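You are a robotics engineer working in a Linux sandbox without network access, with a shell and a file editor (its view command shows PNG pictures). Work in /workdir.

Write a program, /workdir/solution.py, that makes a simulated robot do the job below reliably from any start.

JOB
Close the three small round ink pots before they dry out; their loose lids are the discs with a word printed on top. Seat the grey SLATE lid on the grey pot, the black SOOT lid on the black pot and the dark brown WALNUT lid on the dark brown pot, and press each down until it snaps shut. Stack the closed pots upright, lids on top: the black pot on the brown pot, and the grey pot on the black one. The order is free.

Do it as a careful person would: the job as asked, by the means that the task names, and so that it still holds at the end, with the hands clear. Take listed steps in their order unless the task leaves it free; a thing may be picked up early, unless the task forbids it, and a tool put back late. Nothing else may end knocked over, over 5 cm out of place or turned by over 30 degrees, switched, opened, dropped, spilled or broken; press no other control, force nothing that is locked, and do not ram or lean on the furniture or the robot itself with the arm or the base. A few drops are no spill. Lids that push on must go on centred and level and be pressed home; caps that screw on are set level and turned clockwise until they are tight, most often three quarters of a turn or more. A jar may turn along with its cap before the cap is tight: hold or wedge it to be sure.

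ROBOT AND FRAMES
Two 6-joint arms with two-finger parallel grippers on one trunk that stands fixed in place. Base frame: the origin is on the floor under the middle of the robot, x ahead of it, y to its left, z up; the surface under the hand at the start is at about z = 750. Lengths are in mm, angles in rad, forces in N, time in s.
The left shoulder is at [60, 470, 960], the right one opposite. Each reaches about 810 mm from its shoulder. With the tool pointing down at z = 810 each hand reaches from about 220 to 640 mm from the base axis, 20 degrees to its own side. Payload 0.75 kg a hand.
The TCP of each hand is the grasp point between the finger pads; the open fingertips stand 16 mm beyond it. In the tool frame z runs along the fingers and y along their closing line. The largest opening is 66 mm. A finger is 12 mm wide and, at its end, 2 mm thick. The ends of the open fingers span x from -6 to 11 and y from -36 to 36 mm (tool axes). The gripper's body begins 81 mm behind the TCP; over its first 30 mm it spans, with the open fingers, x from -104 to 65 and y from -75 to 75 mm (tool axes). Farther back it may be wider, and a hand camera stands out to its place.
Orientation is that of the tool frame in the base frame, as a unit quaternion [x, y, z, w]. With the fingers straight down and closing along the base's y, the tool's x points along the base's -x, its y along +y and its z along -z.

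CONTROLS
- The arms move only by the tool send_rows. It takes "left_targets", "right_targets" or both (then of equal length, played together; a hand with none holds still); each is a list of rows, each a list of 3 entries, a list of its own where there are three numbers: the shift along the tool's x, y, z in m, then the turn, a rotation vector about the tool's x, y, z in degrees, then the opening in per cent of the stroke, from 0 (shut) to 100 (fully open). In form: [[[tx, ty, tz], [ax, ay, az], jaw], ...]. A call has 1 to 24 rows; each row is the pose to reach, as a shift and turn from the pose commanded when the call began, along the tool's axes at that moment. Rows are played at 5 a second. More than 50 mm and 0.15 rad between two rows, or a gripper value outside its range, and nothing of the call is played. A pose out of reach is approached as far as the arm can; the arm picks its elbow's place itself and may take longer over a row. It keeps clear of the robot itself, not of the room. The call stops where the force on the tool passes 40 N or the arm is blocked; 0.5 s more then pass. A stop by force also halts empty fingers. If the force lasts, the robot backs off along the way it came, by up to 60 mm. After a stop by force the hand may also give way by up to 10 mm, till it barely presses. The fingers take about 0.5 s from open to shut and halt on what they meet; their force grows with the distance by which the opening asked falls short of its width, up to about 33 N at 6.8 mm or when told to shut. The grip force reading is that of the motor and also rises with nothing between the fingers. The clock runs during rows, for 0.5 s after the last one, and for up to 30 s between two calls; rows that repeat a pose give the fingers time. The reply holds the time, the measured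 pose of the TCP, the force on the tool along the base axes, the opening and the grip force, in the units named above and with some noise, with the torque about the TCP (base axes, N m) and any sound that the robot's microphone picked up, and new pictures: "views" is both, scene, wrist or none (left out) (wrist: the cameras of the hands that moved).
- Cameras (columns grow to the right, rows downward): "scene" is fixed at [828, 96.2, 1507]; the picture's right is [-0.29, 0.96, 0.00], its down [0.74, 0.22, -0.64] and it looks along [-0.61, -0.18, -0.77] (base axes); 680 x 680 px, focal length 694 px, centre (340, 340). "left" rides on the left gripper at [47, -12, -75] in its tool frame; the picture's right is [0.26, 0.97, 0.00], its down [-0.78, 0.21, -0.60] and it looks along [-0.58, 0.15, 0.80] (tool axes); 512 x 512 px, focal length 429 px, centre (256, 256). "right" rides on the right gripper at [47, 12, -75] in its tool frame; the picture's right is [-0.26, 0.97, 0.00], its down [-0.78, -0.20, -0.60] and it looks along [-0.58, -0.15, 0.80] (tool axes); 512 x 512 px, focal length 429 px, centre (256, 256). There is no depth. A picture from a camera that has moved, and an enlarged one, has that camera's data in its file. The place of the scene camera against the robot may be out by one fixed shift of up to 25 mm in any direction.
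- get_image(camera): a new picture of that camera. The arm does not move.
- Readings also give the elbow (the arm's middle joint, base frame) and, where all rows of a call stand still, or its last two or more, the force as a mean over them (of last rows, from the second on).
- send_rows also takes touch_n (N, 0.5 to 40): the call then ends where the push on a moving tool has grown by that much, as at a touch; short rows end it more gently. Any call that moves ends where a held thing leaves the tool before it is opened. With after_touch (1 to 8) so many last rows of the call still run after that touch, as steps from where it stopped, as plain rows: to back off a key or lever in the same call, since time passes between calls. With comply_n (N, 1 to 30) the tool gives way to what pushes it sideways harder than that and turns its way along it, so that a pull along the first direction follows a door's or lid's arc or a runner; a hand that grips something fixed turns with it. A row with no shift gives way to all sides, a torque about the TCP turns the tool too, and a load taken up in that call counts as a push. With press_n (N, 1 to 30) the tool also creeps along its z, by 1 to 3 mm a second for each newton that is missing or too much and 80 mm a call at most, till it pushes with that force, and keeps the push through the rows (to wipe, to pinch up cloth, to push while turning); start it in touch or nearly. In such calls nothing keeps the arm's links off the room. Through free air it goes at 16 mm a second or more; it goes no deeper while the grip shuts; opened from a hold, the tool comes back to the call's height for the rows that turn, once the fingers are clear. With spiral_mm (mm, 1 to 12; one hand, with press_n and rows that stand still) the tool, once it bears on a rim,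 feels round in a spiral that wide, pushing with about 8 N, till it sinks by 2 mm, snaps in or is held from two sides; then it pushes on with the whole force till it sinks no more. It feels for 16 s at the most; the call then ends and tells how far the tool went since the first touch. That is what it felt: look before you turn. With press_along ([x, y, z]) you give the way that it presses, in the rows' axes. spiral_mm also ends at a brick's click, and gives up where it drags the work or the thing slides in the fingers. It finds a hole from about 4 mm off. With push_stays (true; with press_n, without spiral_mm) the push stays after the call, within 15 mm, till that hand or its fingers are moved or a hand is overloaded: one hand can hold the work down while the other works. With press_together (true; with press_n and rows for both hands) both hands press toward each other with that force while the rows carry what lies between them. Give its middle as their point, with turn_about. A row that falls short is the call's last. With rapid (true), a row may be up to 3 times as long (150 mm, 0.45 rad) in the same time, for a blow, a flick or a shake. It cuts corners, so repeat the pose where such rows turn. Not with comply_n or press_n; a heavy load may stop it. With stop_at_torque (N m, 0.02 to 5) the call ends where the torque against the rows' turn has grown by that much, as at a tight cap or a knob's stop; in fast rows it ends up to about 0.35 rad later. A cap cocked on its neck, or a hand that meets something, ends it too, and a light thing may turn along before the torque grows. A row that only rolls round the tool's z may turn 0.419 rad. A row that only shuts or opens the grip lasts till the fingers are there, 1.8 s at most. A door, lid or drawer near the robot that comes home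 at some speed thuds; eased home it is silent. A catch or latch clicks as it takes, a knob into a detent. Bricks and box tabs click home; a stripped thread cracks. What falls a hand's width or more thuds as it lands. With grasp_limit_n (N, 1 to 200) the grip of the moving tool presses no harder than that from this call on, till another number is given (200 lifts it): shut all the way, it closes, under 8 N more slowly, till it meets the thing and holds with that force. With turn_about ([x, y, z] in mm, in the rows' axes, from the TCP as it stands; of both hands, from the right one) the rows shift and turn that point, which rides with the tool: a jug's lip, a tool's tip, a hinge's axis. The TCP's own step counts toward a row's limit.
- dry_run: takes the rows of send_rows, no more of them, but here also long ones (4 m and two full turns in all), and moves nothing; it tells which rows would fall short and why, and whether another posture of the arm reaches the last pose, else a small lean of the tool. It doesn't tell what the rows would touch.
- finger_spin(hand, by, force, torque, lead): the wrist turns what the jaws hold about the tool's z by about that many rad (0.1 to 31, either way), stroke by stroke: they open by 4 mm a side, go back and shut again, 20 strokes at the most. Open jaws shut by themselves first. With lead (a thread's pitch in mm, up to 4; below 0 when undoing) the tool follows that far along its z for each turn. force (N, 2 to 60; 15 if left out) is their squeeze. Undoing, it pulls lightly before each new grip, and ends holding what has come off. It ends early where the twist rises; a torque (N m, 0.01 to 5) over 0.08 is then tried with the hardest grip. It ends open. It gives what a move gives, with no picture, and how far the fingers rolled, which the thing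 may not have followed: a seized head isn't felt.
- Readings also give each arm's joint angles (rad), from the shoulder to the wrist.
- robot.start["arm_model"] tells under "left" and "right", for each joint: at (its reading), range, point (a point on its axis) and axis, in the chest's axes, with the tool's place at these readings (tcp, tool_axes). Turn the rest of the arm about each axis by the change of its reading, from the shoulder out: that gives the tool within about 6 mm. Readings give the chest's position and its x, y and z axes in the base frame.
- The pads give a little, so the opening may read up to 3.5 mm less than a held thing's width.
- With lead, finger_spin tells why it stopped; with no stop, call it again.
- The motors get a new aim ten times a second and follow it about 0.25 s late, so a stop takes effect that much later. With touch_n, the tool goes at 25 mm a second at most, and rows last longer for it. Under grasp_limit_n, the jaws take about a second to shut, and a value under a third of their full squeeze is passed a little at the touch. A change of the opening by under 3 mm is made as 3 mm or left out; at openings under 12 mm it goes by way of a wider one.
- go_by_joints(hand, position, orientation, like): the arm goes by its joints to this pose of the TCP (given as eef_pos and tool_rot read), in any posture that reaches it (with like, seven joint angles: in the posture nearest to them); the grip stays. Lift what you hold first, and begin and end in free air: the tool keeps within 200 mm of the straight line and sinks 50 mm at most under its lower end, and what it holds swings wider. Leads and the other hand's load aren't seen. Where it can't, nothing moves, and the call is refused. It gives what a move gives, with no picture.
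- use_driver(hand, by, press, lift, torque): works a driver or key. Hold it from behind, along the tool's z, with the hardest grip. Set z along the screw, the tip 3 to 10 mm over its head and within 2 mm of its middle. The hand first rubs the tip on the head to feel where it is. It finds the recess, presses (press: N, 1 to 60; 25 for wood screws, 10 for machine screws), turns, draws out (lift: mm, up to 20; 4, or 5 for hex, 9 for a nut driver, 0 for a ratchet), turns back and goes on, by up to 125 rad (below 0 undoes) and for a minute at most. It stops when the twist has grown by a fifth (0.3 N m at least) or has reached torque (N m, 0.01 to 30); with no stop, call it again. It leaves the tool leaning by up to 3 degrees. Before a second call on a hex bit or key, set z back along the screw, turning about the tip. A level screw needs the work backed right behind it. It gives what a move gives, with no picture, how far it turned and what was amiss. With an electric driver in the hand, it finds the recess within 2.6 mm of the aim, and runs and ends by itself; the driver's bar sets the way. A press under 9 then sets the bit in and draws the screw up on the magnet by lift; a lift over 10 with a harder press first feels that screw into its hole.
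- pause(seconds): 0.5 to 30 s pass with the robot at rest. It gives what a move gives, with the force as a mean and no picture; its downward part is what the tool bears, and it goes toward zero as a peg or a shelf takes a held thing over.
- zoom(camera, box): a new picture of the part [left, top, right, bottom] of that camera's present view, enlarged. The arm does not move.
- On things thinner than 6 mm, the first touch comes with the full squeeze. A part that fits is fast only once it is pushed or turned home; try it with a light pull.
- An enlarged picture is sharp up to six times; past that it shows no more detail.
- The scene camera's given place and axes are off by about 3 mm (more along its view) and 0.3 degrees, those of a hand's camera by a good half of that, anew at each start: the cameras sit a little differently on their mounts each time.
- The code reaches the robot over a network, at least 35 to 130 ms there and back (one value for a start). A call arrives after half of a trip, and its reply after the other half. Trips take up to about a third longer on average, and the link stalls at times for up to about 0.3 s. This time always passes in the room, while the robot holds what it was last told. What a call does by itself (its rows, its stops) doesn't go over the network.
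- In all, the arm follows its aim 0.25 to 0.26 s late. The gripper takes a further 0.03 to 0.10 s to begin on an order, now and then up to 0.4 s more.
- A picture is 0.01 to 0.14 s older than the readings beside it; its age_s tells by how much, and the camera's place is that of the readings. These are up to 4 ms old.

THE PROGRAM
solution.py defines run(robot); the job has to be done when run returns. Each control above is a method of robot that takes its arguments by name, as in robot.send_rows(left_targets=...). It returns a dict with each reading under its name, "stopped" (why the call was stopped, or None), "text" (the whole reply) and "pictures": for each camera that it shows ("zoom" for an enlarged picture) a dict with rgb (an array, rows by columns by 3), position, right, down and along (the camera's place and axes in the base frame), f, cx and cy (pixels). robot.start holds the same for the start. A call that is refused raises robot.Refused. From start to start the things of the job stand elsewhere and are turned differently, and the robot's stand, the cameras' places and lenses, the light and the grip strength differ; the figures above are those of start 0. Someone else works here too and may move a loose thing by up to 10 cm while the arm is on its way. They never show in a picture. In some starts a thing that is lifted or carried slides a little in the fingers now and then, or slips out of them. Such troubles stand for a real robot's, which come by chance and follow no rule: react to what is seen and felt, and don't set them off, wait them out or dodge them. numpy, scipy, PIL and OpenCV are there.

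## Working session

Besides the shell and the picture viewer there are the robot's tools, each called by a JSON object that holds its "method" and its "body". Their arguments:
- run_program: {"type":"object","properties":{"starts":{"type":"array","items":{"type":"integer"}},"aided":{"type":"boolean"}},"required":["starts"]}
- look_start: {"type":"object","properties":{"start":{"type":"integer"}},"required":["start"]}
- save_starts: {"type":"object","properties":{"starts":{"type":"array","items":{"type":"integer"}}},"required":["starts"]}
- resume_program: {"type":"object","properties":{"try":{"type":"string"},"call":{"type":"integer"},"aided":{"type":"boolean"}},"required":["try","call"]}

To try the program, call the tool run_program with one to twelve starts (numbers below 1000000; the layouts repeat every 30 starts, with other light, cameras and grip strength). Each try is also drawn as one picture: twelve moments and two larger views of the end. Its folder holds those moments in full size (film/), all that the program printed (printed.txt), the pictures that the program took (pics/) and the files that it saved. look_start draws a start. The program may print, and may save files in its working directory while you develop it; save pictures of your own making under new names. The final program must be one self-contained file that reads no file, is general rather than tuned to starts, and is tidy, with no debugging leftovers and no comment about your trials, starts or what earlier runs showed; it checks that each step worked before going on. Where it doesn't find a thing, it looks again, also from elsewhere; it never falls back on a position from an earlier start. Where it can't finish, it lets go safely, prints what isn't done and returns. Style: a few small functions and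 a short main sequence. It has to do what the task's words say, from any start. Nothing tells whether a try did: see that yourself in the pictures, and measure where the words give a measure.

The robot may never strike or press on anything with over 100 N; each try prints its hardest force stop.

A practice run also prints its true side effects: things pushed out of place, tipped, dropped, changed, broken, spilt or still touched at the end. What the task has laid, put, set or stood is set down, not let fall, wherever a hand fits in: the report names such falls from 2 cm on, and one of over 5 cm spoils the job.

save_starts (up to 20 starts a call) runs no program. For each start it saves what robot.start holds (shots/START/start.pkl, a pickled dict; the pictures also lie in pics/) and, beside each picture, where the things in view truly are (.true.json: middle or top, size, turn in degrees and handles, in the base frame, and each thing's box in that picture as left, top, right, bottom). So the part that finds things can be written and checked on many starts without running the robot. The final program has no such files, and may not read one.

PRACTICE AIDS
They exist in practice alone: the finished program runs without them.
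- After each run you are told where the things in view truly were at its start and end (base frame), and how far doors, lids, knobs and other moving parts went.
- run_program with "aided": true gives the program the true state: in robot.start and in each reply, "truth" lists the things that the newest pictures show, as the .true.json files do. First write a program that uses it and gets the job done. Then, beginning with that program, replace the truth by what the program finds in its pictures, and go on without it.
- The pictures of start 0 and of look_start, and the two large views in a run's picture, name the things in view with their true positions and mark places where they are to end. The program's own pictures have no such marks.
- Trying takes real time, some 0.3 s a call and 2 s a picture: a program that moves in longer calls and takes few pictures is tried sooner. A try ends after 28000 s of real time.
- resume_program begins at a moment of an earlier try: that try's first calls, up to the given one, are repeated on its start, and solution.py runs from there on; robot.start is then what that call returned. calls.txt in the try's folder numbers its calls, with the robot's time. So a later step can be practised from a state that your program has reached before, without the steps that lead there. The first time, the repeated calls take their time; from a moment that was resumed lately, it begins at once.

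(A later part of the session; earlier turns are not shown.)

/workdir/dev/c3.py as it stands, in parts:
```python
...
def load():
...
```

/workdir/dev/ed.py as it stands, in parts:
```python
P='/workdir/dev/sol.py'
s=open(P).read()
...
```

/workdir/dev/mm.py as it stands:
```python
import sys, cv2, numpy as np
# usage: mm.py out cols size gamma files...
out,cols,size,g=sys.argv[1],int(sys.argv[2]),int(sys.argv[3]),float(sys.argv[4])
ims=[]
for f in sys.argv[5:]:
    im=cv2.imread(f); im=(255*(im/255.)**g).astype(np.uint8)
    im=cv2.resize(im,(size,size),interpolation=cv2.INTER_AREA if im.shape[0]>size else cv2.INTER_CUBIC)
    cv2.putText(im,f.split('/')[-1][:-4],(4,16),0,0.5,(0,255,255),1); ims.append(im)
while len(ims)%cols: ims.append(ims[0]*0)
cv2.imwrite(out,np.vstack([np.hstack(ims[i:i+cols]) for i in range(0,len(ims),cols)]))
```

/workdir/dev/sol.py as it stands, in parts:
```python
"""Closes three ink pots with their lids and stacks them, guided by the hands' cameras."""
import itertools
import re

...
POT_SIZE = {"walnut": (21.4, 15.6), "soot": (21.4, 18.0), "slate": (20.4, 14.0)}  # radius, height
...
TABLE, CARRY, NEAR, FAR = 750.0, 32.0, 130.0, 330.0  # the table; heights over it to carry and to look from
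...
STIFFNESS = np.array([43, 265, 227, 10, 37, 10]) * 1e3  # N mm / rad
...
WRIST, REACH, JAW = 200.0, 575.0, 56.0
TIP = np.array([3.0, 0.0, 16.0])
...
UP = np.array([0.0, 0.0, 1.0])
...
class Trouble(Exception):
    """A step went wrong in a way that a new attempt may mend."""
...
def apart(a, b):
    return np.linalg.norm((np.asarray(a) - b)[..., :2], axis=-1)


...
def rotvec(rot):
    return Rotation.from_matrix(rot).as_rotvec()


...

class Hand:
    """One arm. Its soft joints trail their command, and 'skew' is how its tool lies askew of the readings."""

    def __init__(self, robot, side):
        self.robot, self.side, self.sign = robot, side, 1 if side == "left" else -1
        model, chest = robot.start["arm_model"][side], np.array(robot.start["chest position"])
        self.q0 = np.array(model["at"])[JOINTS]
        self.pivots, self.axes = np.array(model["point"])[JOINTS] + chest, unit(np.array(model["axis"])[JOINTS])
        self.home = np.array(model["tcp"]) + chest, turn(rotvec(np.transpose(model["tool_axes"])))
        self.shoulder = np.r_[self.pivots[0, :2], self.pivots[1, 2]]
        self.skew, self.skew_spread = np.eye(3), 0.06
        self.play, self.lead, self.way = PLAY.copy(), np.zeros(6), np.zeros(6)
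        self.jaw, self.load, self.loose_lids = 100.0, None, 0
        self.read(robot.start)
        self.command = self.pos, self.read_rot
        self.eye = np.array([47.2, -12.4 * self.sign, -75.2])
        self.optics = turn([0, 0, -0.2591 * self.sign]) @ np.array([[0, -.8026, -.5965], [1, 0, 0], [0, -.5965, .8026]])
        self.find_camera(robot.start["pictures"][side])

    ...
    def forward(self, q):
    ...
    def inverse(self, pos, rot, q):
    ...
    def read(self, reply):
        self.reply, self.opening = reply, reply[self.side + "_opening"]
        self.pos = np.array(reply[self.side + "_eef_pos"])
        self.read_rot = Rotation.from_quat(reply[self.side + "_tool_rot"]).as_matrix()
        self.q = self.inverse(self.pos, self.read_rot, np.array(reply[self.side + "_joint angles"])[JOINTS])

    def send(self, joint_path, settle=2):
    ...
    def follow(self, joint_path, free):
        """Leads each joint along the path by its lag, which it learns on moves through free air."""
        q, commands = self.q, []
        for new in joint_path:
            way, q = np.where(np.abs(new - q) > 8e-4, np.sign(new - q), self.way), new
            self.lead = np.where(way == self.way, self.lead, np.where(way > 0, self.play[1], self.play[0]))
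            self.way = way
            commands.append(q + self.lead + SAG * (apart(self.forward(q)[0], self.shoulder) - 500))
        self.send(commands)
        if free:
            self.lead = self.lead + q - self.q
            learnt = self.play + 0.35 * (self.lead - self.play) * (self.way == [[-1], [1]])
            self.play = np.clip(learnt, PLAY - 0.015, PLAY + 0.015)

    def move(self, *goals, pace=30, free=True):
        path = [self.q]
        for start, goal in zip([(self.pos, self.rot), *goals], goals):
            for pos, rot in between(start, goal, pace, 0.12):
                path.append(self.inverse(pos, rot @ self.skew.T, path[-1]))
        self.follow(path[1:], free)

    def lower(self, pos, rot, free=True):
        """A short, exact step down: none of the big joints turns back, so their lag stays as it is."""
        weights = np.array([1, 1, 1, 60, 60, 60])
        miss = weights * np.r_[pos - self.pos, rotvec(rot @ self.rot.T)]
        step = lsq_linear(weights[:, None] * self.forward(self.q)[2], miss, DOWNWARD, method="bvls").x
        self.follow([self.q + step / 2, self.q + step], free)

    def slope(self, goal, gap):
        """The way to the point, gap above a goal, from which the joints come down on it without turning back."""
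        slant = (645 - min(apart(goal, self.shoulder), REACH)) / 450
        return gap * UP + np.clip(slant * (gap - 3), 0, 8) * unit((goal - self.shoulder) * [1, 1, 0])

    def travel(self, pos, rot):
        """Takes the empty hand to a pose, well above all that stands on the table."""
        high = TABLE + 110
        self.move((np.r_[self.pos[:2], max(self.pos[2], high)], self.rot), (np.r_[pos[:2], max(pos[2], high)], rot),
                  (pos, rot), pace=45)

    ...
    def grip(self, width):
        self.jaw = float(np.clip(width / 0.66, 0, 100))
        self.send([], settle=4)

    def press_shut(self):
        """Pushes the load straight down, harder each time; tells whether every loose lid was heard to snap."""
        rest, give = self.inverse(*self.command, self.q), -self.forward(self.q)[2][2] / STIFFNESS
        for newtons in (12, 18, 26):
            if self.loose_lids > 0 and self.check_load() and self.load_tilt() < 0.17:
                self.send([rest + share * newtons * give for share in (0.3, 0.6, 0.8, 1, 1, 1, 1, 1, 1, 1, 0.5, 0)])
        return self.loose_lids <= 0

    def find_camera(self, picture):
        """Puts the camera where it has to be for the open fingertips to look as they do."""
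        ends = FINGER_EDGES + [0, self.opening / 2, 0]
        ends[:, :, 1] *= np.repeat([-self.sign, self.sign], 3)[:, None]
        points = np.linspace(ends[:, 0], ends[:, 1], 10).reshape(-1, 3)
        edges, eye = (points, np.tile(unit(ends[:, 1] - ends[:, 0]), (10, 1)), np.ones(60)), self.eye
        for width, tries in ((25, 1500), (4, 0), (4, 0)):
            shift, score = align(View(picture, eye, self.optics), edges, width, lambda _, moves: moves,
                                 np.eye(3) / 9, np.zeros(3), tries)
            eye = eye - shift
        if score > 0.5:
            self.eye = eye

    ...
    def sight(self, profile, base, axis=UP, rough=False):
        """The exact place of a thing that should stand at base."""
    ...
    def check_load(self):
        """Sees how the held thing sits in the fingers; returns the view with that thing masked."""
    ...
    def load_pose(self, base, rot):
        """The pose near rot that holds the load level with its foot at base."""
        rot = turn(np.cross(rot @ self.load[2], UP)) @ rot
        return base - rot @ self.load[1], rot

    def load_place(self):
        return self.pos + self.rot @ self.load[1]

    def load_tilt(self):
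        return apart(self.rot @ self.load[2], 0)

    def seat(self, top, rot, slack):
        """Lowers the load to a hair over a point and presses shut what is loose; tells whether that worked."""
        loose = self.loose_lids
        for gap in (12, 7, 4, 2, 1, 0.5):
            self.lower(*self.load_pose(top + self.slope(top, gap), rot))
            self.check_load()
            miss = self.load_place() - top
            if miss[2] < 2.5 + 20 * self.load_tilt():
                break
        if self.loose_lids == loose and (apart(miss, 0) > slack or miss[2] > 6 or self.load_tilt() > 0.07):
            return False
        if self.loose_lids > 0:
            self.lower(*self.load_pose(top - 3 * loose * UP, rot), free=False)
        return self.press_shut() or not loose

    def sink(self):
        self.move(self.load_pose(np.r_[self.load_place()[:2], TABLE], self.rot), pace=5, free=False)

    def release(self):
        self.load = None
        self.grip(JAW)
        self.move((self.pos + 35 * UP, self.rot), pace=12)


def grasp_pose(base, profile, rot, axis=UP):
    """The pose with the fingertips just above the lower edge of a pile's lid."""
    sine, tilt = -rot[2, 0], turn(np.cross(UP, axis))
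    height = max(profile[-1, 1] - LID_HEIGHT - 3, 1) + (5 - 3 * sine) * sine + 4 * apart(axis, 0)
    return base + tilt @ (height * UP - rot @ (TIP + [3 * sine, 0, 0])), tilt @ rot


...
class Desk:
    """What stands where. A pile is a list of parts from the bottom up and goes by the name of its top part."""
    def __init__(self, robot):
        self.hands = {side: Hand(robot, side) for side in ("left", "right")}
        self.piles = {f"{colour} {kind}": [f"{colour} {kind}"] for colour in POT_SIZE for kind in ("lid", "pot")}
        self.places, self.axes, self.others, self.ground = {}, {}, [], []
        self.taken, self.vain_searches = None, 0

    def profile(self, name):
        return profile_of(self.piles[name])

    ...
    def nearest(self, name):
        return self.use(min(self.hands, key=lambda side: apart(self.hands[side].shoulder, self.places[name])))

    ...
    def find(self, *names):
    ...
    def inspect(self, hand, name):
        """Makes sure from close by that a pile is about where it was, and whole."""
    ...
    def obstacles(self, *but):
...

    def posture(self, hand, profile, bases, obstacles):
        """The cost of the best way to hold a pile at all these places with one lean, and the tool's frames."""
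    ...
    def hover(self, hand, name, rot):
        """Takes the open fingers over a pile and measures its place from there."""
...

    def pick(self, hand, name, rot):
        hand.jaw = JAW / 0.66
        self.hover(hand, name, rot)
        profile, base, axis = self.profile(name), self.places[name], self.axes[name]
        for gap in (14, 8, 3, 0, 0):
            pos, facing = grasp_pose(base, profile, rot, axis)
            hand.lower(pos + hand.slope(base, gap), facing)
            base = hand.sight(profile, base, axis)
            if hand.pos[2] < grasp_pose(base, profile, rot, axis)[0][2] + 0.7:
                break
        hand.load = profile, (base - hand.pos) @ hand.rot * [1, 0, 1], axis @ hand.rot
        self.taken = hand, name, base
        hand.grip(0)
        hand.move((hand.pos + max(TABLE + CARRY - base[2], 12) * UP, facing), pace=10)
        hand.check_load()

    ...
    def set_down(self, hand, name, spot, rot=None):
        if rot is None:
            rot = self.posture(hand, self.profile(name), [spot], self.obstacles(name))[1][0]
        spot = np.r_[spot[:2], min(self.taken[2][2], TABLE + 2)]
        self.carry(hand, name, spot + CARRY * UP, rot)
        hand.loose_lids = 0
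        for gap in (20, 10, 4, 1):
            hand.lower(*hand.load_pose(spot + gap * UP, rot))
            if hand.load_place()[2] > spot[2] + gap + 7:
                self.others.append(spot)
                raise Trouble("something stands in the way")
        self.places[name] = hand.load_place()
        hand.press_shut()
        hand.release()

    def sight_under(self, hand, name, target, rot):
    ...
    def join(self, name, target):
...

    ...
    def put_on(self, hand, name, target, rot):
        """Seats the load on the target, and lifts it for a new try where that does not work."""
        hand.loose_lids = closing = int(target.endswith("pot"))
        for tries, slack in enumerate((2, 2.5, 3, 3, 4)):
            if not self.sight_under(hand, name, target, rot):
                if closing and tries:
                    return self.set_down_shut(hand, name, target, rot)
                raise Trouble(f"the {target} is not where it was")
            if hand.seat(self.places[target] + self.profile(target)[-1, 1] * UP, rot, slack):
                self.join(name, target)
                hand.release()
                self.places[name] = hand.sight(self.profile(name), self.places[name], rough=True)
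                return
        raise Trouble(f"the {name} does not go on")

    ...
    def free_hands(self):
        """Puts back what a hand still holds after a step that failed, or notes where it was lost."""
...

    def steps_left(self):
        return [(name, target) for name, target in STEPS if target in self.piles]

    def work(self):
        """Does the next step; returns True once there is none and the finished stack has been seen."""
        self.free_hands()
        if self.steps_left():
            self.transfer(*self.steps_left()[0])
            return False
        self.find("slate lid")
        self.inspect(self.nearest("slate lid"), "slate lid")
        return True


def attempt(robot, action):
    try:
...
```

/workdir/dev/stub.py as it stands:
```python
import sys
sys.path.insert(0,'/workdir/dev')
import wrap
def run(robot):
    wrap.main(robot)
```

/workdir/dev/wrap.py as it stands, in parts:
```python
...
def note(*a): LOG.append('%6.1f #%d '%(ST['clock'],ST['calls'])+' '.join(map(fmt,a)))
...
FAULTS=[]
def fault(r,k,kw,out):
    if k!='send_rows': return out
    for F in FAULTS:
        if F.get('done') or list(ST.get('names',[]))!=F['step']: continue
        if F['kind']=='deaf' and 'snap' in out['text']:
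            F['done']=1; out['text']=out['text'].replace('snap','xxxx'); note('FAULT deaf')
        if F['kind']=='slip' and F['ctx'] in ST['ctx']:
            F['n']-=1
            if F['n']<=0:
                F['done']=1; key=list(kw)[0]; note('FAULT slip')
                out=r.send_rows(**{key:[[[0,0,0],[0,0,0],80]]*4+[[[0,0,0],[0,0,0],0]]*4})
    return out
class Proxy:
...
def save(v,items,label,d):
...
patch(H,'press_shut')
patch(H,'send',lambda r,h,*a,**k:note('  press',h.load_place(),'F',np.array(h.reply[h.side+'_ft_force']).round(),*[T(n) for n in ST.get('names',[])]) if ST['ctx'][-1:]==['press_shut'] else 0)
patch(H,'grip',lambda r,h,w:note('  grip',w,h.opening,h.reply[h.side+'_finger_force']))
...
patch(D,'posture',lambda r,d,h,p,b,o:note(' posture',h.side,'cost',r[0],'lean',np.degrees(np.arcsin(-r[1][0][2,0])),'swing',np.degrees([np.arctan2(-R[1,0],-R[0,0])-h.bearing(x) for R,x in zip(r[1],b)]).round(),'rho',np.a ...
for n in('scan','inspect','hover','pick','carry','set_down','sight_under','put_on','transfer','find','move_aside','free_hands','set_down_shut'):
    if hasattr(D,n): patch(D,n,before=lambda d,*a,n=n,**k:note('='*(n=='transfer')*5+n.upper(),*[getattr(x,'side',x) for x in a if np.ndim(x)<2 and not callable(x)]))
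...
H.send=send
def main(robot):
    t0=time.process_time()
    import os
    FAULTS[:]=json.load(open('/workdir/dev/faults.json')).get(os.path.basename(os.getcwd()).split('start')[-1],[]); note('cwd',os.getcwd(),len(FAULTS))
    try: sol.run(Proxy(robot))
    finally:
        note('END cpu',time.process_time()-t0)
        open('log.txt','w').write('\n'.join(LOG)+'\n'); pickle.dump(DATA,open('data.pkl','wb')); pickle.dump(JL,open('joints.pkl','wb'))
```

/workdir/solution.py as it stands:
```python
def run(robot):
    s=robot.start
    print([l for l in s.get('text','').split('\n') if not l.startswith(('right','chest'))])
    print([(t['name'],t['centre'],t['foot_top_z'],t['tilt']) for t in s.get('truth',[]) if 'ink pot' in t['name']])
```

{"method": "resume_program", "body": {"try": "runs/029_start108", "call": 287, "aided": true}}

```text
start 108: the program ran to its end; ended at 364 s after 0 calls; force stops 0; side effects: ink pot is still touched; ink pot/cap is still touched; picture: runs/033_start108/film.png
truly, at the start (base frame, mm): walnut ink pot middle [451.0, 162.0, 758.0], turned -150.0 degrees; soot ink pot middle [387.0, -158.0, 759.0], turned 173.0 degrees; slate ink pot middle [528.0, -376.0, 757.0], turned -178.0 degrees; walnut ink pot lid middle [410.0, 40.0, 753.0], turned -90.0 degrees; soot ink pot lid middle [410.0, -100.0, 753.0], turned -90.0 degrees; washi tape roll middle [460.0, -360.0, 757.0], turned -90.0 degrees; slate ink pot lid middle [410.0, -240.0, 753.0], turned -90.0 degrees; chipboard card middle [645.0, 195.0, 750.0], turned -87.0 degrees; album tie middle [693.0, 81.0, 752.0]; journal card middle [685.0, -20.0, 766.0], turned 114.0 degrees; red album page middle [694.0, -37.0, 766.0], turned to 180.5 degrees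 (shut 0.0, open 180.0); album tie middle [709.0, -307.0, 753.0]; album cover middle [692.0, -37.0, 756.0], turned to 180.5 degrees (shut 0.0, open 180.0); album tie middle [712.0, 74.0, 752.0]; album tie middle [728.0, -330.0, 753.0]; grid craft mat middle [759.0, -329.0, 751.0], turned -90.0 degrees
truly, at the end (base frame, mm): walnut ink pot middle [451.0, 162.0, 758.0], turned -151.0 degrees; soot ink pot middle [449.0, 162.0, 777.0], turned -162.0 degrees; slate ink pot middle [448.0, 162.0, 797.0], turned -118.0 degrees; walnut ink pot lid middle [451.0, 162.0, 764.0], turned -78.0 degrees; soot ink pot lid middle [449.0, 162.0, 784.0], turned -67.0 degrees; slate ink pot lid middle [449.0, 163.0, 806.0], turned -54.0 degrees; chipboard card middle [645.0, 195.0, 750.0], turned -87.0 degrees; chipboard tag middle [635.0, 330.0, 750.0], turned -2.0 degrees; album tie middle [693.0, 81.0, 752.0]; album tie middle [712.0, 74.0, 752.0]; washi tape roll middle [460.0, -360.0, 757.0], turned -90.0 degrees; chipboard card middle [740.0, 200.0, 750.0], turned -94.0 degrees; journal card middle [685.0, -20.0, 766.0], turned 114.0 degrees; red album page middle [694.0, -37.0, 766.0], turned to 180.5 degrees (shut 0.0, open 180.0); album cover middle [692.0, -37.0, 756.0], turned to 180.5 degrees (shut 0.0, open 180.0); chipboard tag middle [745.0, 330.0, 750.0], turned 3.0 degrees
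truly, parts that move: red album page turns from 0 (shut) to 180 (open) degrees: 180.5 at the start, 180.5 to 180.5 on the way, 180.5 at the end; album cover turns from 0 (shut) to 180 (open) degrees: 180.5 at the start, 180.5 to 180.5 on the way, 180.5 at the end; striped album page turns from 0 (shut) to 180 (open) degrees: -0 at the start, -0 to -0 on the way, -0 at the end; olive album page turns from 0 (shut) to 180 (open) degrees: -0 at the start, -0 to -0 on the way, -0 at the end; brown album page turns from 0 (shut) to 180 (open) degrees: -0 at the start, -0 to -0 on the way, -0 at the end
['clock: 363.6', 'left_eef_pos: [450.1, 165.3, 810.0]', 'left_tool_rot: [0.326, 0.944, -0.043, -0.002]', 'left_ft_force: [15.4, -8.7, -4.6]', 'left_mean force: [14.14, -9.54, -4.13]', 'left_moment: [0.14, 0.42, -0.02]', 'left_opening: 39.3', 'left_finger_force: 25.0', 'left_joint angles: [0.63, 0.661, 0.0, 1.436, 0.096, 1.026, -0.087]', 'left_elbow: [247.0, 334.1, 1160.0]', "left joints allow a turn about the tool's z of: [2.967, -3.142]"]
[('walnut ink pot', [451.0, 162.0, 758.0], [750.0, 766.0], 0), ('soot ink pot', [449.0, 162.0, 777.0], [768.0, 786.0], 0), ('slate ink pot', [448.0, 162.0, 797.0], [789.0, 804.0], 2), ('walnut ink pot lid', [451.0, 162.0, 764.0], [761.0, 768.0], 0), ('soot ink pot lid', [449.0, 162.0, 784.0], [781.0, 788.0], 0), ('slate ink pot lid', [449.0, 163.0, 806.0], [802.0, 810.0], 1)]
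```

```bash
cd /workdir && grep -c "heard: pop" runs/02[4578]_*/log.txt | grep -v ":0"; grep -h "heard" runs/0*/log.txt | sed 's/.*TEXT//' | sort | uniq -c; python3 - <<'E'
import glob,re
# per stacking: sequence of true lower-edge heights
for f in sorted(glob.glob('runs/02[4578]_*/log.txt')):
    L=open(f).read().split('\n'); cur=None; out=[]
    for l in L:
        if 'PUT_ON' in l:
            cur=l.split()[-1]=='lid'
            if cur: out.append('|')
        if 'TRANSFER' in l: cur=None
        if cur:
            if 'heard' in l: out.append(l.split('TEXT')[1].split("'")[1][7:])
            m=re.search(r'lower \w+ \[.*?\] err \[(.*?)\]',l)
            if m: out.append('%+.1f'%float(m[1].split()[2]))
    print(f[5:-8],' '.join(out))
E
```

```text
runs/028_start16/log.txt:1
      3  ['heard: pop'] None
      1  ['heard: pop, pop'] None
      2  ['heard: snap', 'stops so far: 1, the hardest at 40 N'] None
      1  ['heard: snap']
     86  ['heard: snap'] None
      1  ['heard: snap, snap'] None
      6  ['heard: xxxx'] None
024_start13 | +4.0 +2.0 -0.9 -0.8 | -0.5 +2.4 +1.4 -1.9
024_start28 | -1.0 +2.1 -2.6 | +0.5 -0.6 +0.8 -0.7
024_start3 | -0.3 +1.4 -3.4 +4.5 +0.9 -2.1 | -3.2 +1.0 +2.3 -0.6
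025_start1 | +4.8 +2.6 -0.2 -2.0 +4.1 -1.3 +0.4 +0.3 | +0.1 +0.5 -1.2 -0.9
025_start10 | -0.6 -0.4 +1.1 +1.1 +0.1 | -5.9 -1.1 -0.8 +0.6 +1.0 -1.1 +0.5 -0.7
025_start11 | +4.5 +1.9 +1.7 -1.9 | +6.4 -3.1 -0.4 -1.2 +5.5 +11.4 +9.9 +4.8 -1.1
025_start12 | +1.4 +5.0 +2.5 -0.5 | -5.7 -2.7 -0.0 -2.0
025_start14 | +1.4 +0.3 +0.4 -1.2 | -5.5 -0.8 +0.1 +0.9 -1.9
025_start2 | -0.8 -1.9 +0.3 +0.7 -0.1 | -1.0 -0.0 -2.9
025_start4 | +0.5 -0.7 +0.4 +0.5 +0.0 | -1.1 -0.5 -0.6 +0.5
025_start7 | +0.8 +1.9 -0.7 -0.4 | -1.8 +1.2 -4.4
025_start8 | -0.7 +4.1 -2.4 | +1.1 +0.8 +1.9 -0.3
025_start9 | -0.2 -0.2 -1.8 | +3.6 -2.9 -0.2 +0.5
027_start15 | | +0.6 +0.7 +0.7 -0.5 | +0.5 +1.6 +0.2 -0.3
027_start16 | -0.4 -1.7 +1.4 +1.2 -0.1 | -0.1
027_start17 | -1.8 +0.2 -1.1 +0.3 | | +0.4 -0.7 +0.8 +0.1
027_start28 
028_start15 | | -0.2 -0.9 +0.7 +0.3 | -0.1 -0.2 +0.2 -1.7
028_start16 | -1.2 +1.2 +2.6 pop -2.7 snap -1.2 | -0.6 +1.0 +2.7 -0.6 -1.2
028_start17 | -1.0 -1.0 -0.2 +0.7 -0.4 |
028_start28 | +0.2 | -0.7 +1.8 +3.2 +0.7 -0.5 | +0.6 +2.4 -1.6
```

```bash
cd /workdir && sed -n 205,276p runs/029_start108/calls.txt | awk '{printf "%s:%s:%s ",$1,$2,substr($4,1,1)}'; echo; cd runs/029_start108/pics; python3 - <<'E'
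import json,glob
for f in sorted(glob.glob('*.json')):
    n=int(f[:3])
    if n>=225:
        j=json.load(open(f)); print(f[:-5],j['position'],end=' | ')
E
```

```text
205:265.3:s 206:265.3:z 207:266.9:s 208:266.9:z 209:268.4:s 210:268.5:z 211:270.0:s 212:270.0:z 213:271.5:s 214:271.6:z 215:273.2:s 216:274.8:s 217:274.9:z 218:278.4:s 219:281.9:s 220:282.0:g 221:282.3:z 222:286.0:s 223:286.0:g 224:286.2:z 225:287.0:z 226:289.7:s 227:289.8:z 228:291.2:s 229:291.4:z 230:292.9:s 231:292.9:z 232:294.4:s 233:294.5:z 234:296.0:s 235:296.0:z 236:297.7:s 237:299.5:s 238:299.6:z 239:301.4:s 240:303.0:s 241:304.6:s 242:306.2:s 243:307.7:s 244:309.3:s 245:310.9:s 246:312.4:s 247:314.0:s 248:315.8:s 249:317.1:s 250:318.5:s 251:319.9:s 252:321.4:s 253:322.8:s 254:324.4:s 255:328.6:s 256:332.0:s 257:332.1:g 258:332.3:z 259:335.0:s 260:335.1:g 261:335.3:z 262:338.1:s 263:338.1:z 264:340.9:s 265:340.9:z 266:342.4:s 267:342.5:z 268:344.0:s 269:344.0:z 270:345.5:s 271:345.5:z 272:347.1:s 273:347.1:z 274:348.8:s 275:350.6:s 276:350.6:z 
226_zoom [370.3, 33.1, 856.1] | 228_zoom [371.6, 33.9, 849.2] | 231_zoom [370.6, 33.3, 876.6] | 238_zoom [417.5, 185.0, 886.5] | 240_zoom [414.4, 184.4, 881.6] | 242_zoom [413.1, 184.8, 878.0] | 244_zoom [410.6, 186.7, 870.7] | 246_zoom [409.4, 187.2, 868.7] | 249_zoom [408.1, 188.2, 900.0] | 253_right [318.1, -69.7, 972.2] | 254_zoom [318.1, -69.6, 972.2] | 256_right [418.1, -366.6, 970.7] | 257_zoom [418.1, -366.6, 970.7] | 258_zoom [418.1, -366.6, 970.7] | 260_zoom [491.2, -366.8, 881.6] | 262_zoom [485.1, -372.0, 860.4] | 264_zoom [482.7, -372.4, 853.7] | 266_zoom [480.7, -371.5, 849.8] | 268_zoom [480.7, -373.3, 846.2] | 272_zoom [479.5, -374.2, 875.6] | 293_left [325.3, 64.5, 975.5] | 294_zoom [325.3, 64.4, 975.5] | 296_left [352.3, 205.8, 973.5] | 297_zoom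 [352.3, 205.8, 973.5] | 299_zoom [413.9, 182.7, 900.2] | 301_zoom [374.6, 32.1, 879.7] | 303_zoom [372.4, 35.0, 861.8] | 305_zoom [370.8, 35.5, 853.9] | 307_zoom [371.4, 36.2, 851.1] | 309_zoom [370.7, 38.1, 841.8] | 313_zoom [370.8, 38.6, 871.1] | 319_zoom [414.7, 187.3, 897.8] | 321_zoom [412.3, 189.4, 893.4] | 323_zoom [411.2, 190.3, 888.9] | 325_zoom [408.2, 190.4, 885.3] | 327_zoom [410.4, 191.5, 883.0] | 332_zoom [409.3, 190.7, 908.9] | 334_left [355.7, 207.9, 974.8] | 335_zoom [355.7, 207.9, 974.8] | 
```

```bash
cd /workdir/runs/029_start108/pics && python3 /workdir/dev/mm.py /tmp/m.png 4 330 0.55 257_zoom.png 268_zoom.png 272_zoom.png 294_zoom.png 307_zoom.png 309_zoom.png 313_zoom.png 335_zoom.png
```

```text
(no output)
```

View /tmp/m.png

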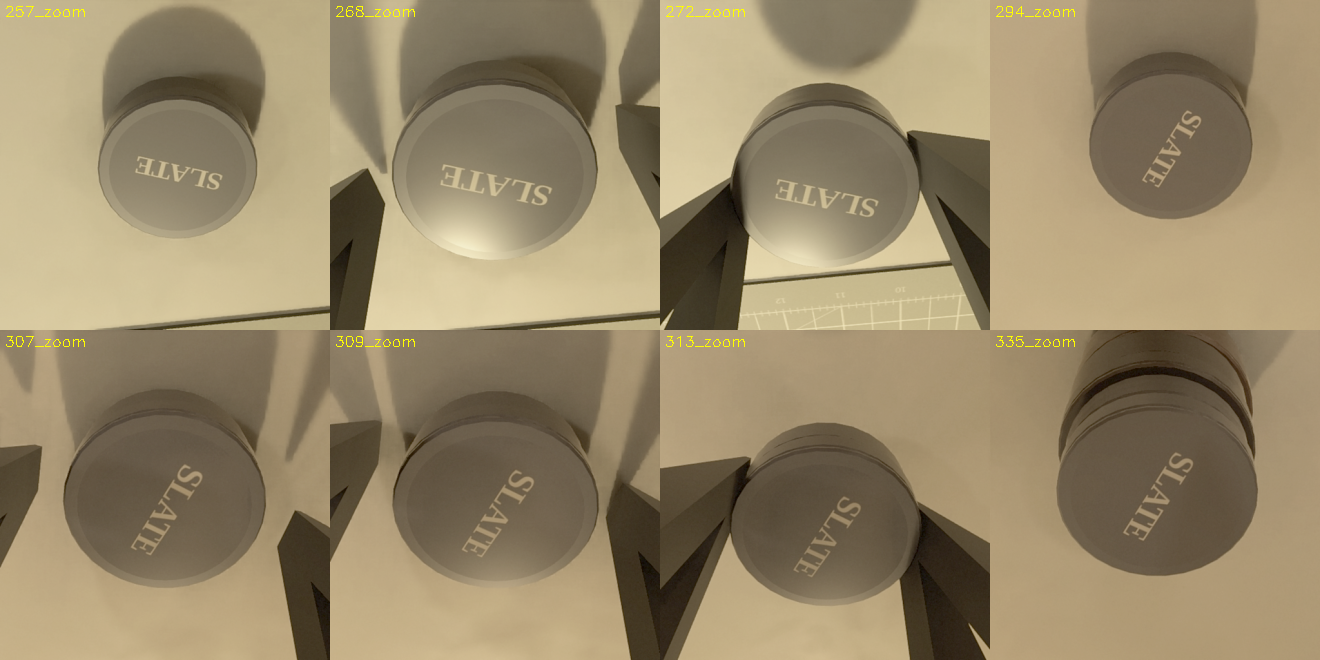

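{"method": "resume_program", "body": {"try": "runs/029_start108", "call": 274, "aided": true}}

```text
start 108: the program ran to its end; ended at 349 s after 0 calls; force stops 0; side effects: ink pot is still touched; ink pot/cap is still touched; picture: runs/034_start108/film.png
truly, at the start (base frame, mm): walnut ink pot middle [451.0, 162.0, 758.0], turned -150.0 degrees; soot ink pot middle [387.0, -158.0, 759.0], turned 173.0 degrees; slate ink pot middle [528.0, -376.0, 757.0], turned -178.0 degrees; walnut ink pot lid middle [410.0, 40.0, 753.0], turned -90.0 degrees; soot ink pot lid middle [410.0, -100.0, 753.0], turned -90.0 degrees; washi tape roll middle [460.0, -360.0, 757.0], turned -90.0 degrees; slate ink pot lid middle [410.0, -240.0, 753.0], turned -90.0 degrees; chipboard card middle [645.0, 195.0, 750.0], turned -87.0 degrees; album tie middle [693.0, 81.0, 752.0]; journal card middle [685.0, -20.0, 766.0], turned 114.0 degrees; red album page middle [694.0, -37.0, 766.0], turned to 180.5 degrees (shut 0.0, open 180.0); album tie middle [709.0, -307.0, 753.0]; album cover middle [692.0, -37.0, 756.0], turned to 180.5 degrees (shut 0.0, open 180.0); album tie middle [712.0, 74.0, 752.0]; album tie middle [728.0, -330.0, 753.0]; grid craft mat middle [759.0, -329.0, 751.0], turned -90.0 degrees
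truly, at the end (base frame, mm): walnut ink pot middle [451.0, 162.0, 758.0], turned -151.0 degrees; soot ink pot middle [449.0, 162.0, 777.0], turned -162.0 degrees; slate ink pot middle [406.0, -1.0, 757.0], turned -135.0 degrees; walnut ink pot lid middle [451.0, 162.0, 764.0], turned -78.0 degrees; soot ink pot lid middle [449.0, 162.0, 784.0], turned -67.0 degrees; slate ink pot lid middle [406.0, -1.0, 763.0], turned -68.0 degrees; journal card middle [685.0, -20.0, 766.0], turned 114.0 degrees; washi tape roll middle [460.0, -360.0, 757.0], turned -90.0 degrees; album cover middle [692.0, -37.0, 756.0], turned to 180.5 degrees (shut 0.0, open 180.0); red album page middle [694.0, -37.0, 766.0], turned to 180.5 degrees (shut 0.0, open 180.0); album tie middle [693.0, 81.0, 752.0]; chipboard card middle [645.0, 195.0, 750.0], turned -87.0 degrees; album tie middle [712.0, 74.0, 752.0]; chipboard card middle [740.0, 200.0, 750.0], turned -94.0 degrees; paper bag album middle [756.0, -180.0, 767.0], turned -66.0 degrees; striped album page middle [760.0, -183.0, 782.0], turned to -0.0 degrees (shut 0.0, open 180.0)
truly, parts that move: red album page turns from 0 (shut) to 180 (open) degrees: 180.5 at the start, 180.5 to 180.5 on the way, 180.5 at the end; album cover turns from 0 (shut) to 180 (open) degrees: 180.5 at the start, 180.5 to 180.5 on the way, 180.5 at the end; striped album page turns from 0 (shut) to 180 (open) degrees: -0 at the start, -0 to -0 on the way, -0 at the end; olive album page turns from 0 (shut) to 180 (open) degrees: -0 at the start, -0 to -0 on the way, -0 at the end; brown album page turns from 0 (shut) to 180 (open) degrees: -0 at the start, -0 to -0 on the way, -0 at the end
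['clock: 348.8', 'left_eef_pos: [407.5, 4.0, 767.2]', 'left_tool_rot: [0.452, 0.892, -0.028, 0.003]', 'left_ft_force: [6.0, -6.2, 2.4]', 'left_mean force: [6.43, -8.98, 3.16]', 'left_moment: [0.35, 0.02, -0.03]', 'left_opening: 39.3', 'left_finger_force: 25.4', 'left_joint angles: [0.913, 1.047, 0.0, 0.834, 0.051, 1.23, -0.042]', 'left_elbow: [237.0, 241.1, 1058.0]', "left joints allow a turn about the tool's z of: [2.967, -2.967]", 'heard: pop']
[('walnut ink pot', [451.0, 162.0, 758.0], [750.0, 766.0], 0), ('soot ink pot', [449.0, 162.0, 777.0], [768.0, 786.0], 0), ('slate ink pot', [406.0, -1.0, 757.0], [750.0, 765.0], 2), ('walnut ink pot lid', [451.0, 162.0, 764.0], [761.0, 768.0], 0), ('soot ink pot lid', [449.0, 162.0, 784.0], [781.0, 788.0], 0), ('slate ink pot lid', [406.0, -1.0, 763.0], [759.0, 767.0], 1)]
```

```bash
cd /workdir && cat dev/ed.py && cat > /tmp/e1.py <<'E'
p='/workdir/dev/sol.py'; s=open(p).read()
def rep(a,b):
    global s
    assert s.count(a)==1,(s.count(a),a); s=s.replace(a,b)
def block(start,end,new):
    global s
    i=s.index(start); j=s.index(end,i); s=s[:i]+new+s[j:]

rep('''class Hand:
    """One arm.''','''class Ear:
    """Counts the lids that were heard to snap shut and have not popped open since."""

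    def __init__(self):
        self.shut = 0

    def hear(self, reply):
        words = re.findall(r"\\w+", reply["text"])
        self.shut += words.count("snap") - words.count("pop")


class Hand:
    """One arm.''')
rep('''    def __init__(self, robot, side):
        self.robot, self.side, self.sign = robot, side, 1 if side == "left" else -1
''','''    def __init__(self, robot, ear, side):
        self.robot, self.ear, self.side, self.sign = robot, ear, side, 1 if side == "left" else -1
''')
rep("self.jaw, self.load, self.loose_lids = 100.0, None, 0","self.jaw, self.load = 100.0, None")
rep('''            sounds = re.findall(r"\\w+", self.reply["text"])
            self.loose_lids += sounds.count("pop") - sounds.count("snap")
''','''            self.ear.hear(self.reply)
''')
rep('''        high = TABLE + 110
''','''        high, self.jaw = TABLE + 110, max(self.jaw, JAW / 0.66)
''')
block('    def press_shut(self):','    def find_camera','''    def press_shut(self, lids):
        """Pushes straight down, harder each time, until so many lids are shut; tells whether they are."""
        rest, give = self.inverse(*self.command, self.q), -self.forward(self.q)[2][2] / STIFFNESS
        for newtons in (12, 18, 26):
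            if self.ear.shut < lids and (not self.load or self.check_load() and self.load_tilt() < 0.17):
                with contextlib.suppress(Trouble):
                    self.send([rest + share * newtons * give for share in (0.3, 0.6, 0.8, 1, 1, 1, 1, 1, 1, 1, 0.5, 0)])
        return self.ear.shut >= lids

''')
block('    def seat(self','    def sink','''    def seat(self, top, rot, slack, closing):
        """Lowers the load to a hair over a point, and presses it shut if it is a lid; tells whether that worked."""
        shut = self.ear.shut
        for gap in (12, 7, 4, 2, 1, 0.5):
            self.lower(*self.load_pose(top + self.slope(top, gap), rot))
            if self.ear.shut != shut:
                return True
            self.check_load()
            miss = self.load_place() - top
            if miss[2] < 2.5 + 20 * self.load_tilt():
                break
        if apart(miss, 0) > slack or miss[2] > 6 or self.load_tilt() > 0.07:
            return False
        if closing:
            self.lower(*self.load_pose(top - 3 * UP, rot), free=False)
        return self.press_shut(shut + closing)

''')
rep('''        self.hands = {side: Hand(robot, side) for side in ("left", "right")}
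''','''        self.ear = Ear()
        self.hands = {side: Hand(robot, self.ear, side) for side in ("left", "right")}
''')
rep('''        self.taken = hand, name, base
        hand.grip(0)
''','''        self.taken, shut = (hand, name, base), self.ear.shut
        hand.grip(0)
        if self.ear.shut < shut:
            hand.release()
            raise Trouble(f"the {name} has popped open in the fingers")
''')
rep('''        hand.loose_lids = 0
''','')
rep('''        hand.press_shut()
        hand.release()
''','''        hand.release()
''')
rep('''        hand.loose_lids = closing = int(target.endswith("pot"))
''','''        closing = target.endswith("pot")
''')
rep("[-1, 1] * UP, rot, slack):","[-1, 1] * UP, rot, slack, closing):")
rep('''    def steps_left(self):''','''    def press_on(self, hand, name, lids):
        """Presses on the middle of a pile with the shut fingertips."""
        self.inspect(hand, name)
        rot = self.posture(hand, self.profile(name), [self.places[name]], self.obstacles(name))[1][0]
        self.hover(hand, name, rot)
        top = self.places[name] + self.profile(name)[-1, 1] * UP
        hand.grip(0)
        for gap in (12, 7, 3, -2):
            hand.lower(top + hand.slope(top, gap) - rot @ TIP, rot, free=gap > 5)
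        hand.press_shut(lids)
        hand.move((hand.pos + 25 * UP, rot), pace=8)

    def mend(self):
        """Presses the closed pots again, the one last handled first, while a lid is loose by the sound of it."""
        lids = len(POT_SIZE) - sum(name.endswith("pot") for name in self.piles)
        closed = [name for name, pile in self.piles.items() if len(pile) > 1]
        for name in sorted(closed, key=lambda name: name != self.taken[1]):
            if self.ear.shut < lids:
                self.find(name)
                self.press_on(self.nearest(name), name, lids)
        self.ear.shut = lids

    def steps_left(self):''')
rep('''        self.free_hands()
        if self.steps_left():''','''        self.free_hands()
        self.mend()
        if self.steps_left():''')
rep("import itertools\n","import contextlib\nimport itertools\n")
open(p,'w').write(s)
E
python3 /tmp/e1.py && python3 - <<'E'
import glob,re,numpy as np
# grasp depth of closed pots: z of the load in the tool frame right after the pick
for f in sorted(glob.glob('/workdir/runs/02[4578]_*/log.txt')):
    L=open(f).read().split('\n'); out=[]; last=None
    for i,l in enumerate(L):
        m=re.search(r'lower \w+ \[.*?\] err \[(.*?)\] rot \[(.*?)\]',l)
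        if m: last=m
        if ' grip 0 ' in l:
            h=[re.search(r' h(\d+)',x)[1] for x in L[i-2:i] if 'fit sight' in x]
            out.append('h%s:%+.1f/%s'%(h[-1],float(last[1].split()[2]),l.split()[4][:4]))
    print(f[19:-8],' '.join(out))
E
```

```text
P='/workdir/dev/sol.py'
s=open(P).read()
def rep(a,b,n=1):
    global s
    assert s.count(a)==n,(a,s.count(a)); s=s.replace(a,b)
def block(a,b,new):
    global s
    i=s.index(a); j=s.index(b,i) if b else len(s); s=s[:i]+new+s[j:]
def save(): open(P,'w').write(s)
tart13 h7:-0.0/42.7 h7:-0.2/42.7 h7:-0.1/41.0 h20:+0.0/42.8 h16:-2.5/41.0
tart28 h7:-0.3/42.6 h7:-0.3/42.3 h7:+0.1/40.6 h20:+0.5/42.6 h16:-0.5/40.6
tart3 h7:-0.5/42.5 h7:+0.0/42.5 h7:-0.7/40.5 h20:-0.9/42.8 h16:+0.3/40.5
tart1 h7:+0.6/42.6 h7:-0.3/42.6 h7:+0.1/40.6 h20:-2.1/42.1 h16:-0.3/40.5 h16:-0.8/39.9
tart10 h7:-0.1/42.9 h7:-0.1/42.9 h7:-0.6/40.7 h20:-2.7/42.9 h16:-1.7/40.0 h16:-0.7/40.7
tart11 h7:-1.0/42.8 h7:-1.3/42.8 h7:-0.2/40.7 h20:-1.5/42.8 h16:+0.1/40.9
tart12 h7:+0.0/42.6 h7:-0.8/42.8 h7:+0.6/40.7 h20:-4.3/42.8 h16:-0.4/40.6 h16:-1.3/40.7
tart14 h7:-0.2/42.6 h7:+0.1/42.6 h7:-0.2/40.6 h20:-0.3/42.4 h16:-0.2/40.6
tart2 h7:+0.2/42.6 h7:-0.2/42.9 h7:+0.1/40.6 h20:-0.0/42.9 h16:+0.5/40.3 h16:+0.3/40.9
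tart4 h7:+0.1/42.8 h7:-0.2/42.8 h7:+0.8/41.0 h20:-2.8/42.8 h16:-0.2/40.9 h16:-2.4/40.3
tart7 h7:-0.9/42.6 h7:-2.5/42.9 h7:+0.5/40.8 h20:+0.6/42.9 h16:+0.1/40.8 h16:-0.5/40.8
tart8 h7:-0.4/42.7 h7:-0.3/42.7 h7:+0.0/40.6 h20:-0.9/42.5 h16:+0.1/40.6
tart9 h7:+0.1/42.6 h7:-0.2/42.6 h7:-0.1/40.5 h20:-3.1/41.7 h16:-0.4/40.8
tart15 h7:-0.0/42.7 h7:-0.7/42.7 h7:+0.2/42.7 h7:+0.0/40.6 h20:+0.5/42.3 h20:-4.1/42.3 h16:+0.5/40.6 h16:-2.0/39.9
tart16 h7:-0.7/42.8 h7:-0.6/42.8 h7:-0.6/42.8 h7:+0.6/42.6 h7:-0.2/40.6 h20:+0.0/42.6 h20:-2.7/42.9 h16:-2.3/39.9 h16:-0.9/40.0
tart17 h7:-0.1/42.8 h7:-0.4/42.8 h7:-0.2/42.8 h7:-0.7/40.7 h20:-3.7/41.8 h16:-0.0/40.3 h16:-0.9/39.6 h16:-0.2/40.3
tart28 h7:+0.1/42.6 h7:-0.0/42.6 h7:-0.2/40.6
tart15 h7:-0.2/42.7 h7:-0.4/42.3 h7:-1.4/42.7 h7:+0.5/40.6 h20:-0.1/42.7 h20:-1.0/42.7 h16:-0.4/40.6 h16:-0.6/40.2
tart16 h7:-2.6/42.8 h7:-2.3/42.3 h7:-0.6/42.3 h7:+0.6/42.8 h7:-0.5/40.6 h20:-0.4/42.4 h20:-0.2/42.8 h16:-0.6/40.6 h16:-1.1/39.8
tart17 h7:-0.5/42.8 h7:-0.5/42.8 h7:-0.1/42.8 h7:+0.1/40.7 h20:-6.1/41.4 h16:+0.6/40.7 h16:+0.0/39.6
tart28 h7:-0.3/42.9 h7:+0.6/42.6 h7:+0.4/40.6 h7:-2.5/40.6 h7:+0.5/40.6 h20:-0.1/42.6 h20:-0.7/42.6 h20:+0.2/42.6 h16:-0.0/40.6
```

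```bash
cd /workdir && cat > /tmp/e2.py <<'E'
import sys; sys.path.insert(0,'/workdir/dev')
from ed import *
rep('''                with contextlib.suppress(Trouble):
                    self.send(''','''                self.send(''')
rep("import contextlib\n","")
rep('''np.zeros(6), np.zeros(6)
                raise Trouble(self.reply["stopped"])
''','''np.zeros(6), np.zeros(6)
                break
''')
rep('''        self.send(commands)
        if free:
''','''        self.send(commands)
        if free and self.reply["stopped"]:
            raise Trouble(self.reply["stopped"])
        if free:
''')
save()
E
python3 /tmp/e2.py && python3 - <<'E'
p='/workdir/dev/wrap.py'; s=open(p).read()
s=s.replace("'free_hands','set_down_shut')","'free_hands','set_down_shut','press_on')")
s=s.replace("""note('  press',h.load_place(),""","""note('  press',h.load_place() if h.load else h.pos,""")
s=s.replace("def main(robot):","""def experiment(robot):
    d=sol.Desk(robot)
    for _ in range(8):
        if len(d.steps_left())>2: sol.attempt(robot,d.work)
    for k,depth in enumerate((0,3,5,7,9,5,7,3)):
        for name in ('slate lid','soot lid'):
            def one():
                d.mend(); d.find(name); ST['names']=(name,name.replace('lid','pot'))
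                hand=d.nearest(name); d.inspect(hand,name); prof=d.profile(name)
                rot=d.posture(hand,prof,[d.places[name]],d.obstacles(name))[1][0]
                d.hover(hand,name,rot); base=d.places[name]; dd=min(depth,prof[-1,1]-10.5)
                for gap in (14,8,3,0,0):
                    pos,f=sol.grasp_pose(base,prof,rot); hand.lower(pos+hand.slope(base,gap)-dd*sol.UP,f); base=hand.sight(prof,base)
                    if hand.pos[2]<sol.grasp_pose(base,prof,rot)[0][2]+0.7-dd: break
                err=hand.pos-sol.grasp_pose(base,prof,rot)[0]; s0=d.ear.shut; d.taken=hand,name,base
                hand.grip(0); note('EXP',name,hand.side,'err',err@hand.rot*[1,1,-1],'tilt',np.degrees(sol.rotvec(hand.rot@rot.T))@hand.rot,'open',hand.opening,'F',hand.reply[hand.side+'_finger_force'],'POP' if d.ear.shut<s0 else '')
                hand.release()
                if k in(1,4) and d.ear.shut==s0: d.press_on(hand,name,s0+1)
            sol.attempt(robot,one)
def main(robot):""")
s=s.replace("try: sol.run(Proxy(robot))","try: (experiment if FAULTS and FAULTS[0]['kind']=='exp' else sol.run)(Proxy(robot))")
s=s.replace("list(ST.get('names',[]))!=F['step']","list(ST.get('names',[]))!=F.get('step')")
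open(p,'w').write(s)
E
echo '{"108":[{"kind":"exp"}],"19":[{"kind":"exp"}],"20":[{"kind":"exp"}],"26":[{"kind":"exp"}]}' > dev/faults.json; cp dev/stub.py solution.py; python3 -c "import solution"
```

```text
(no output)
```

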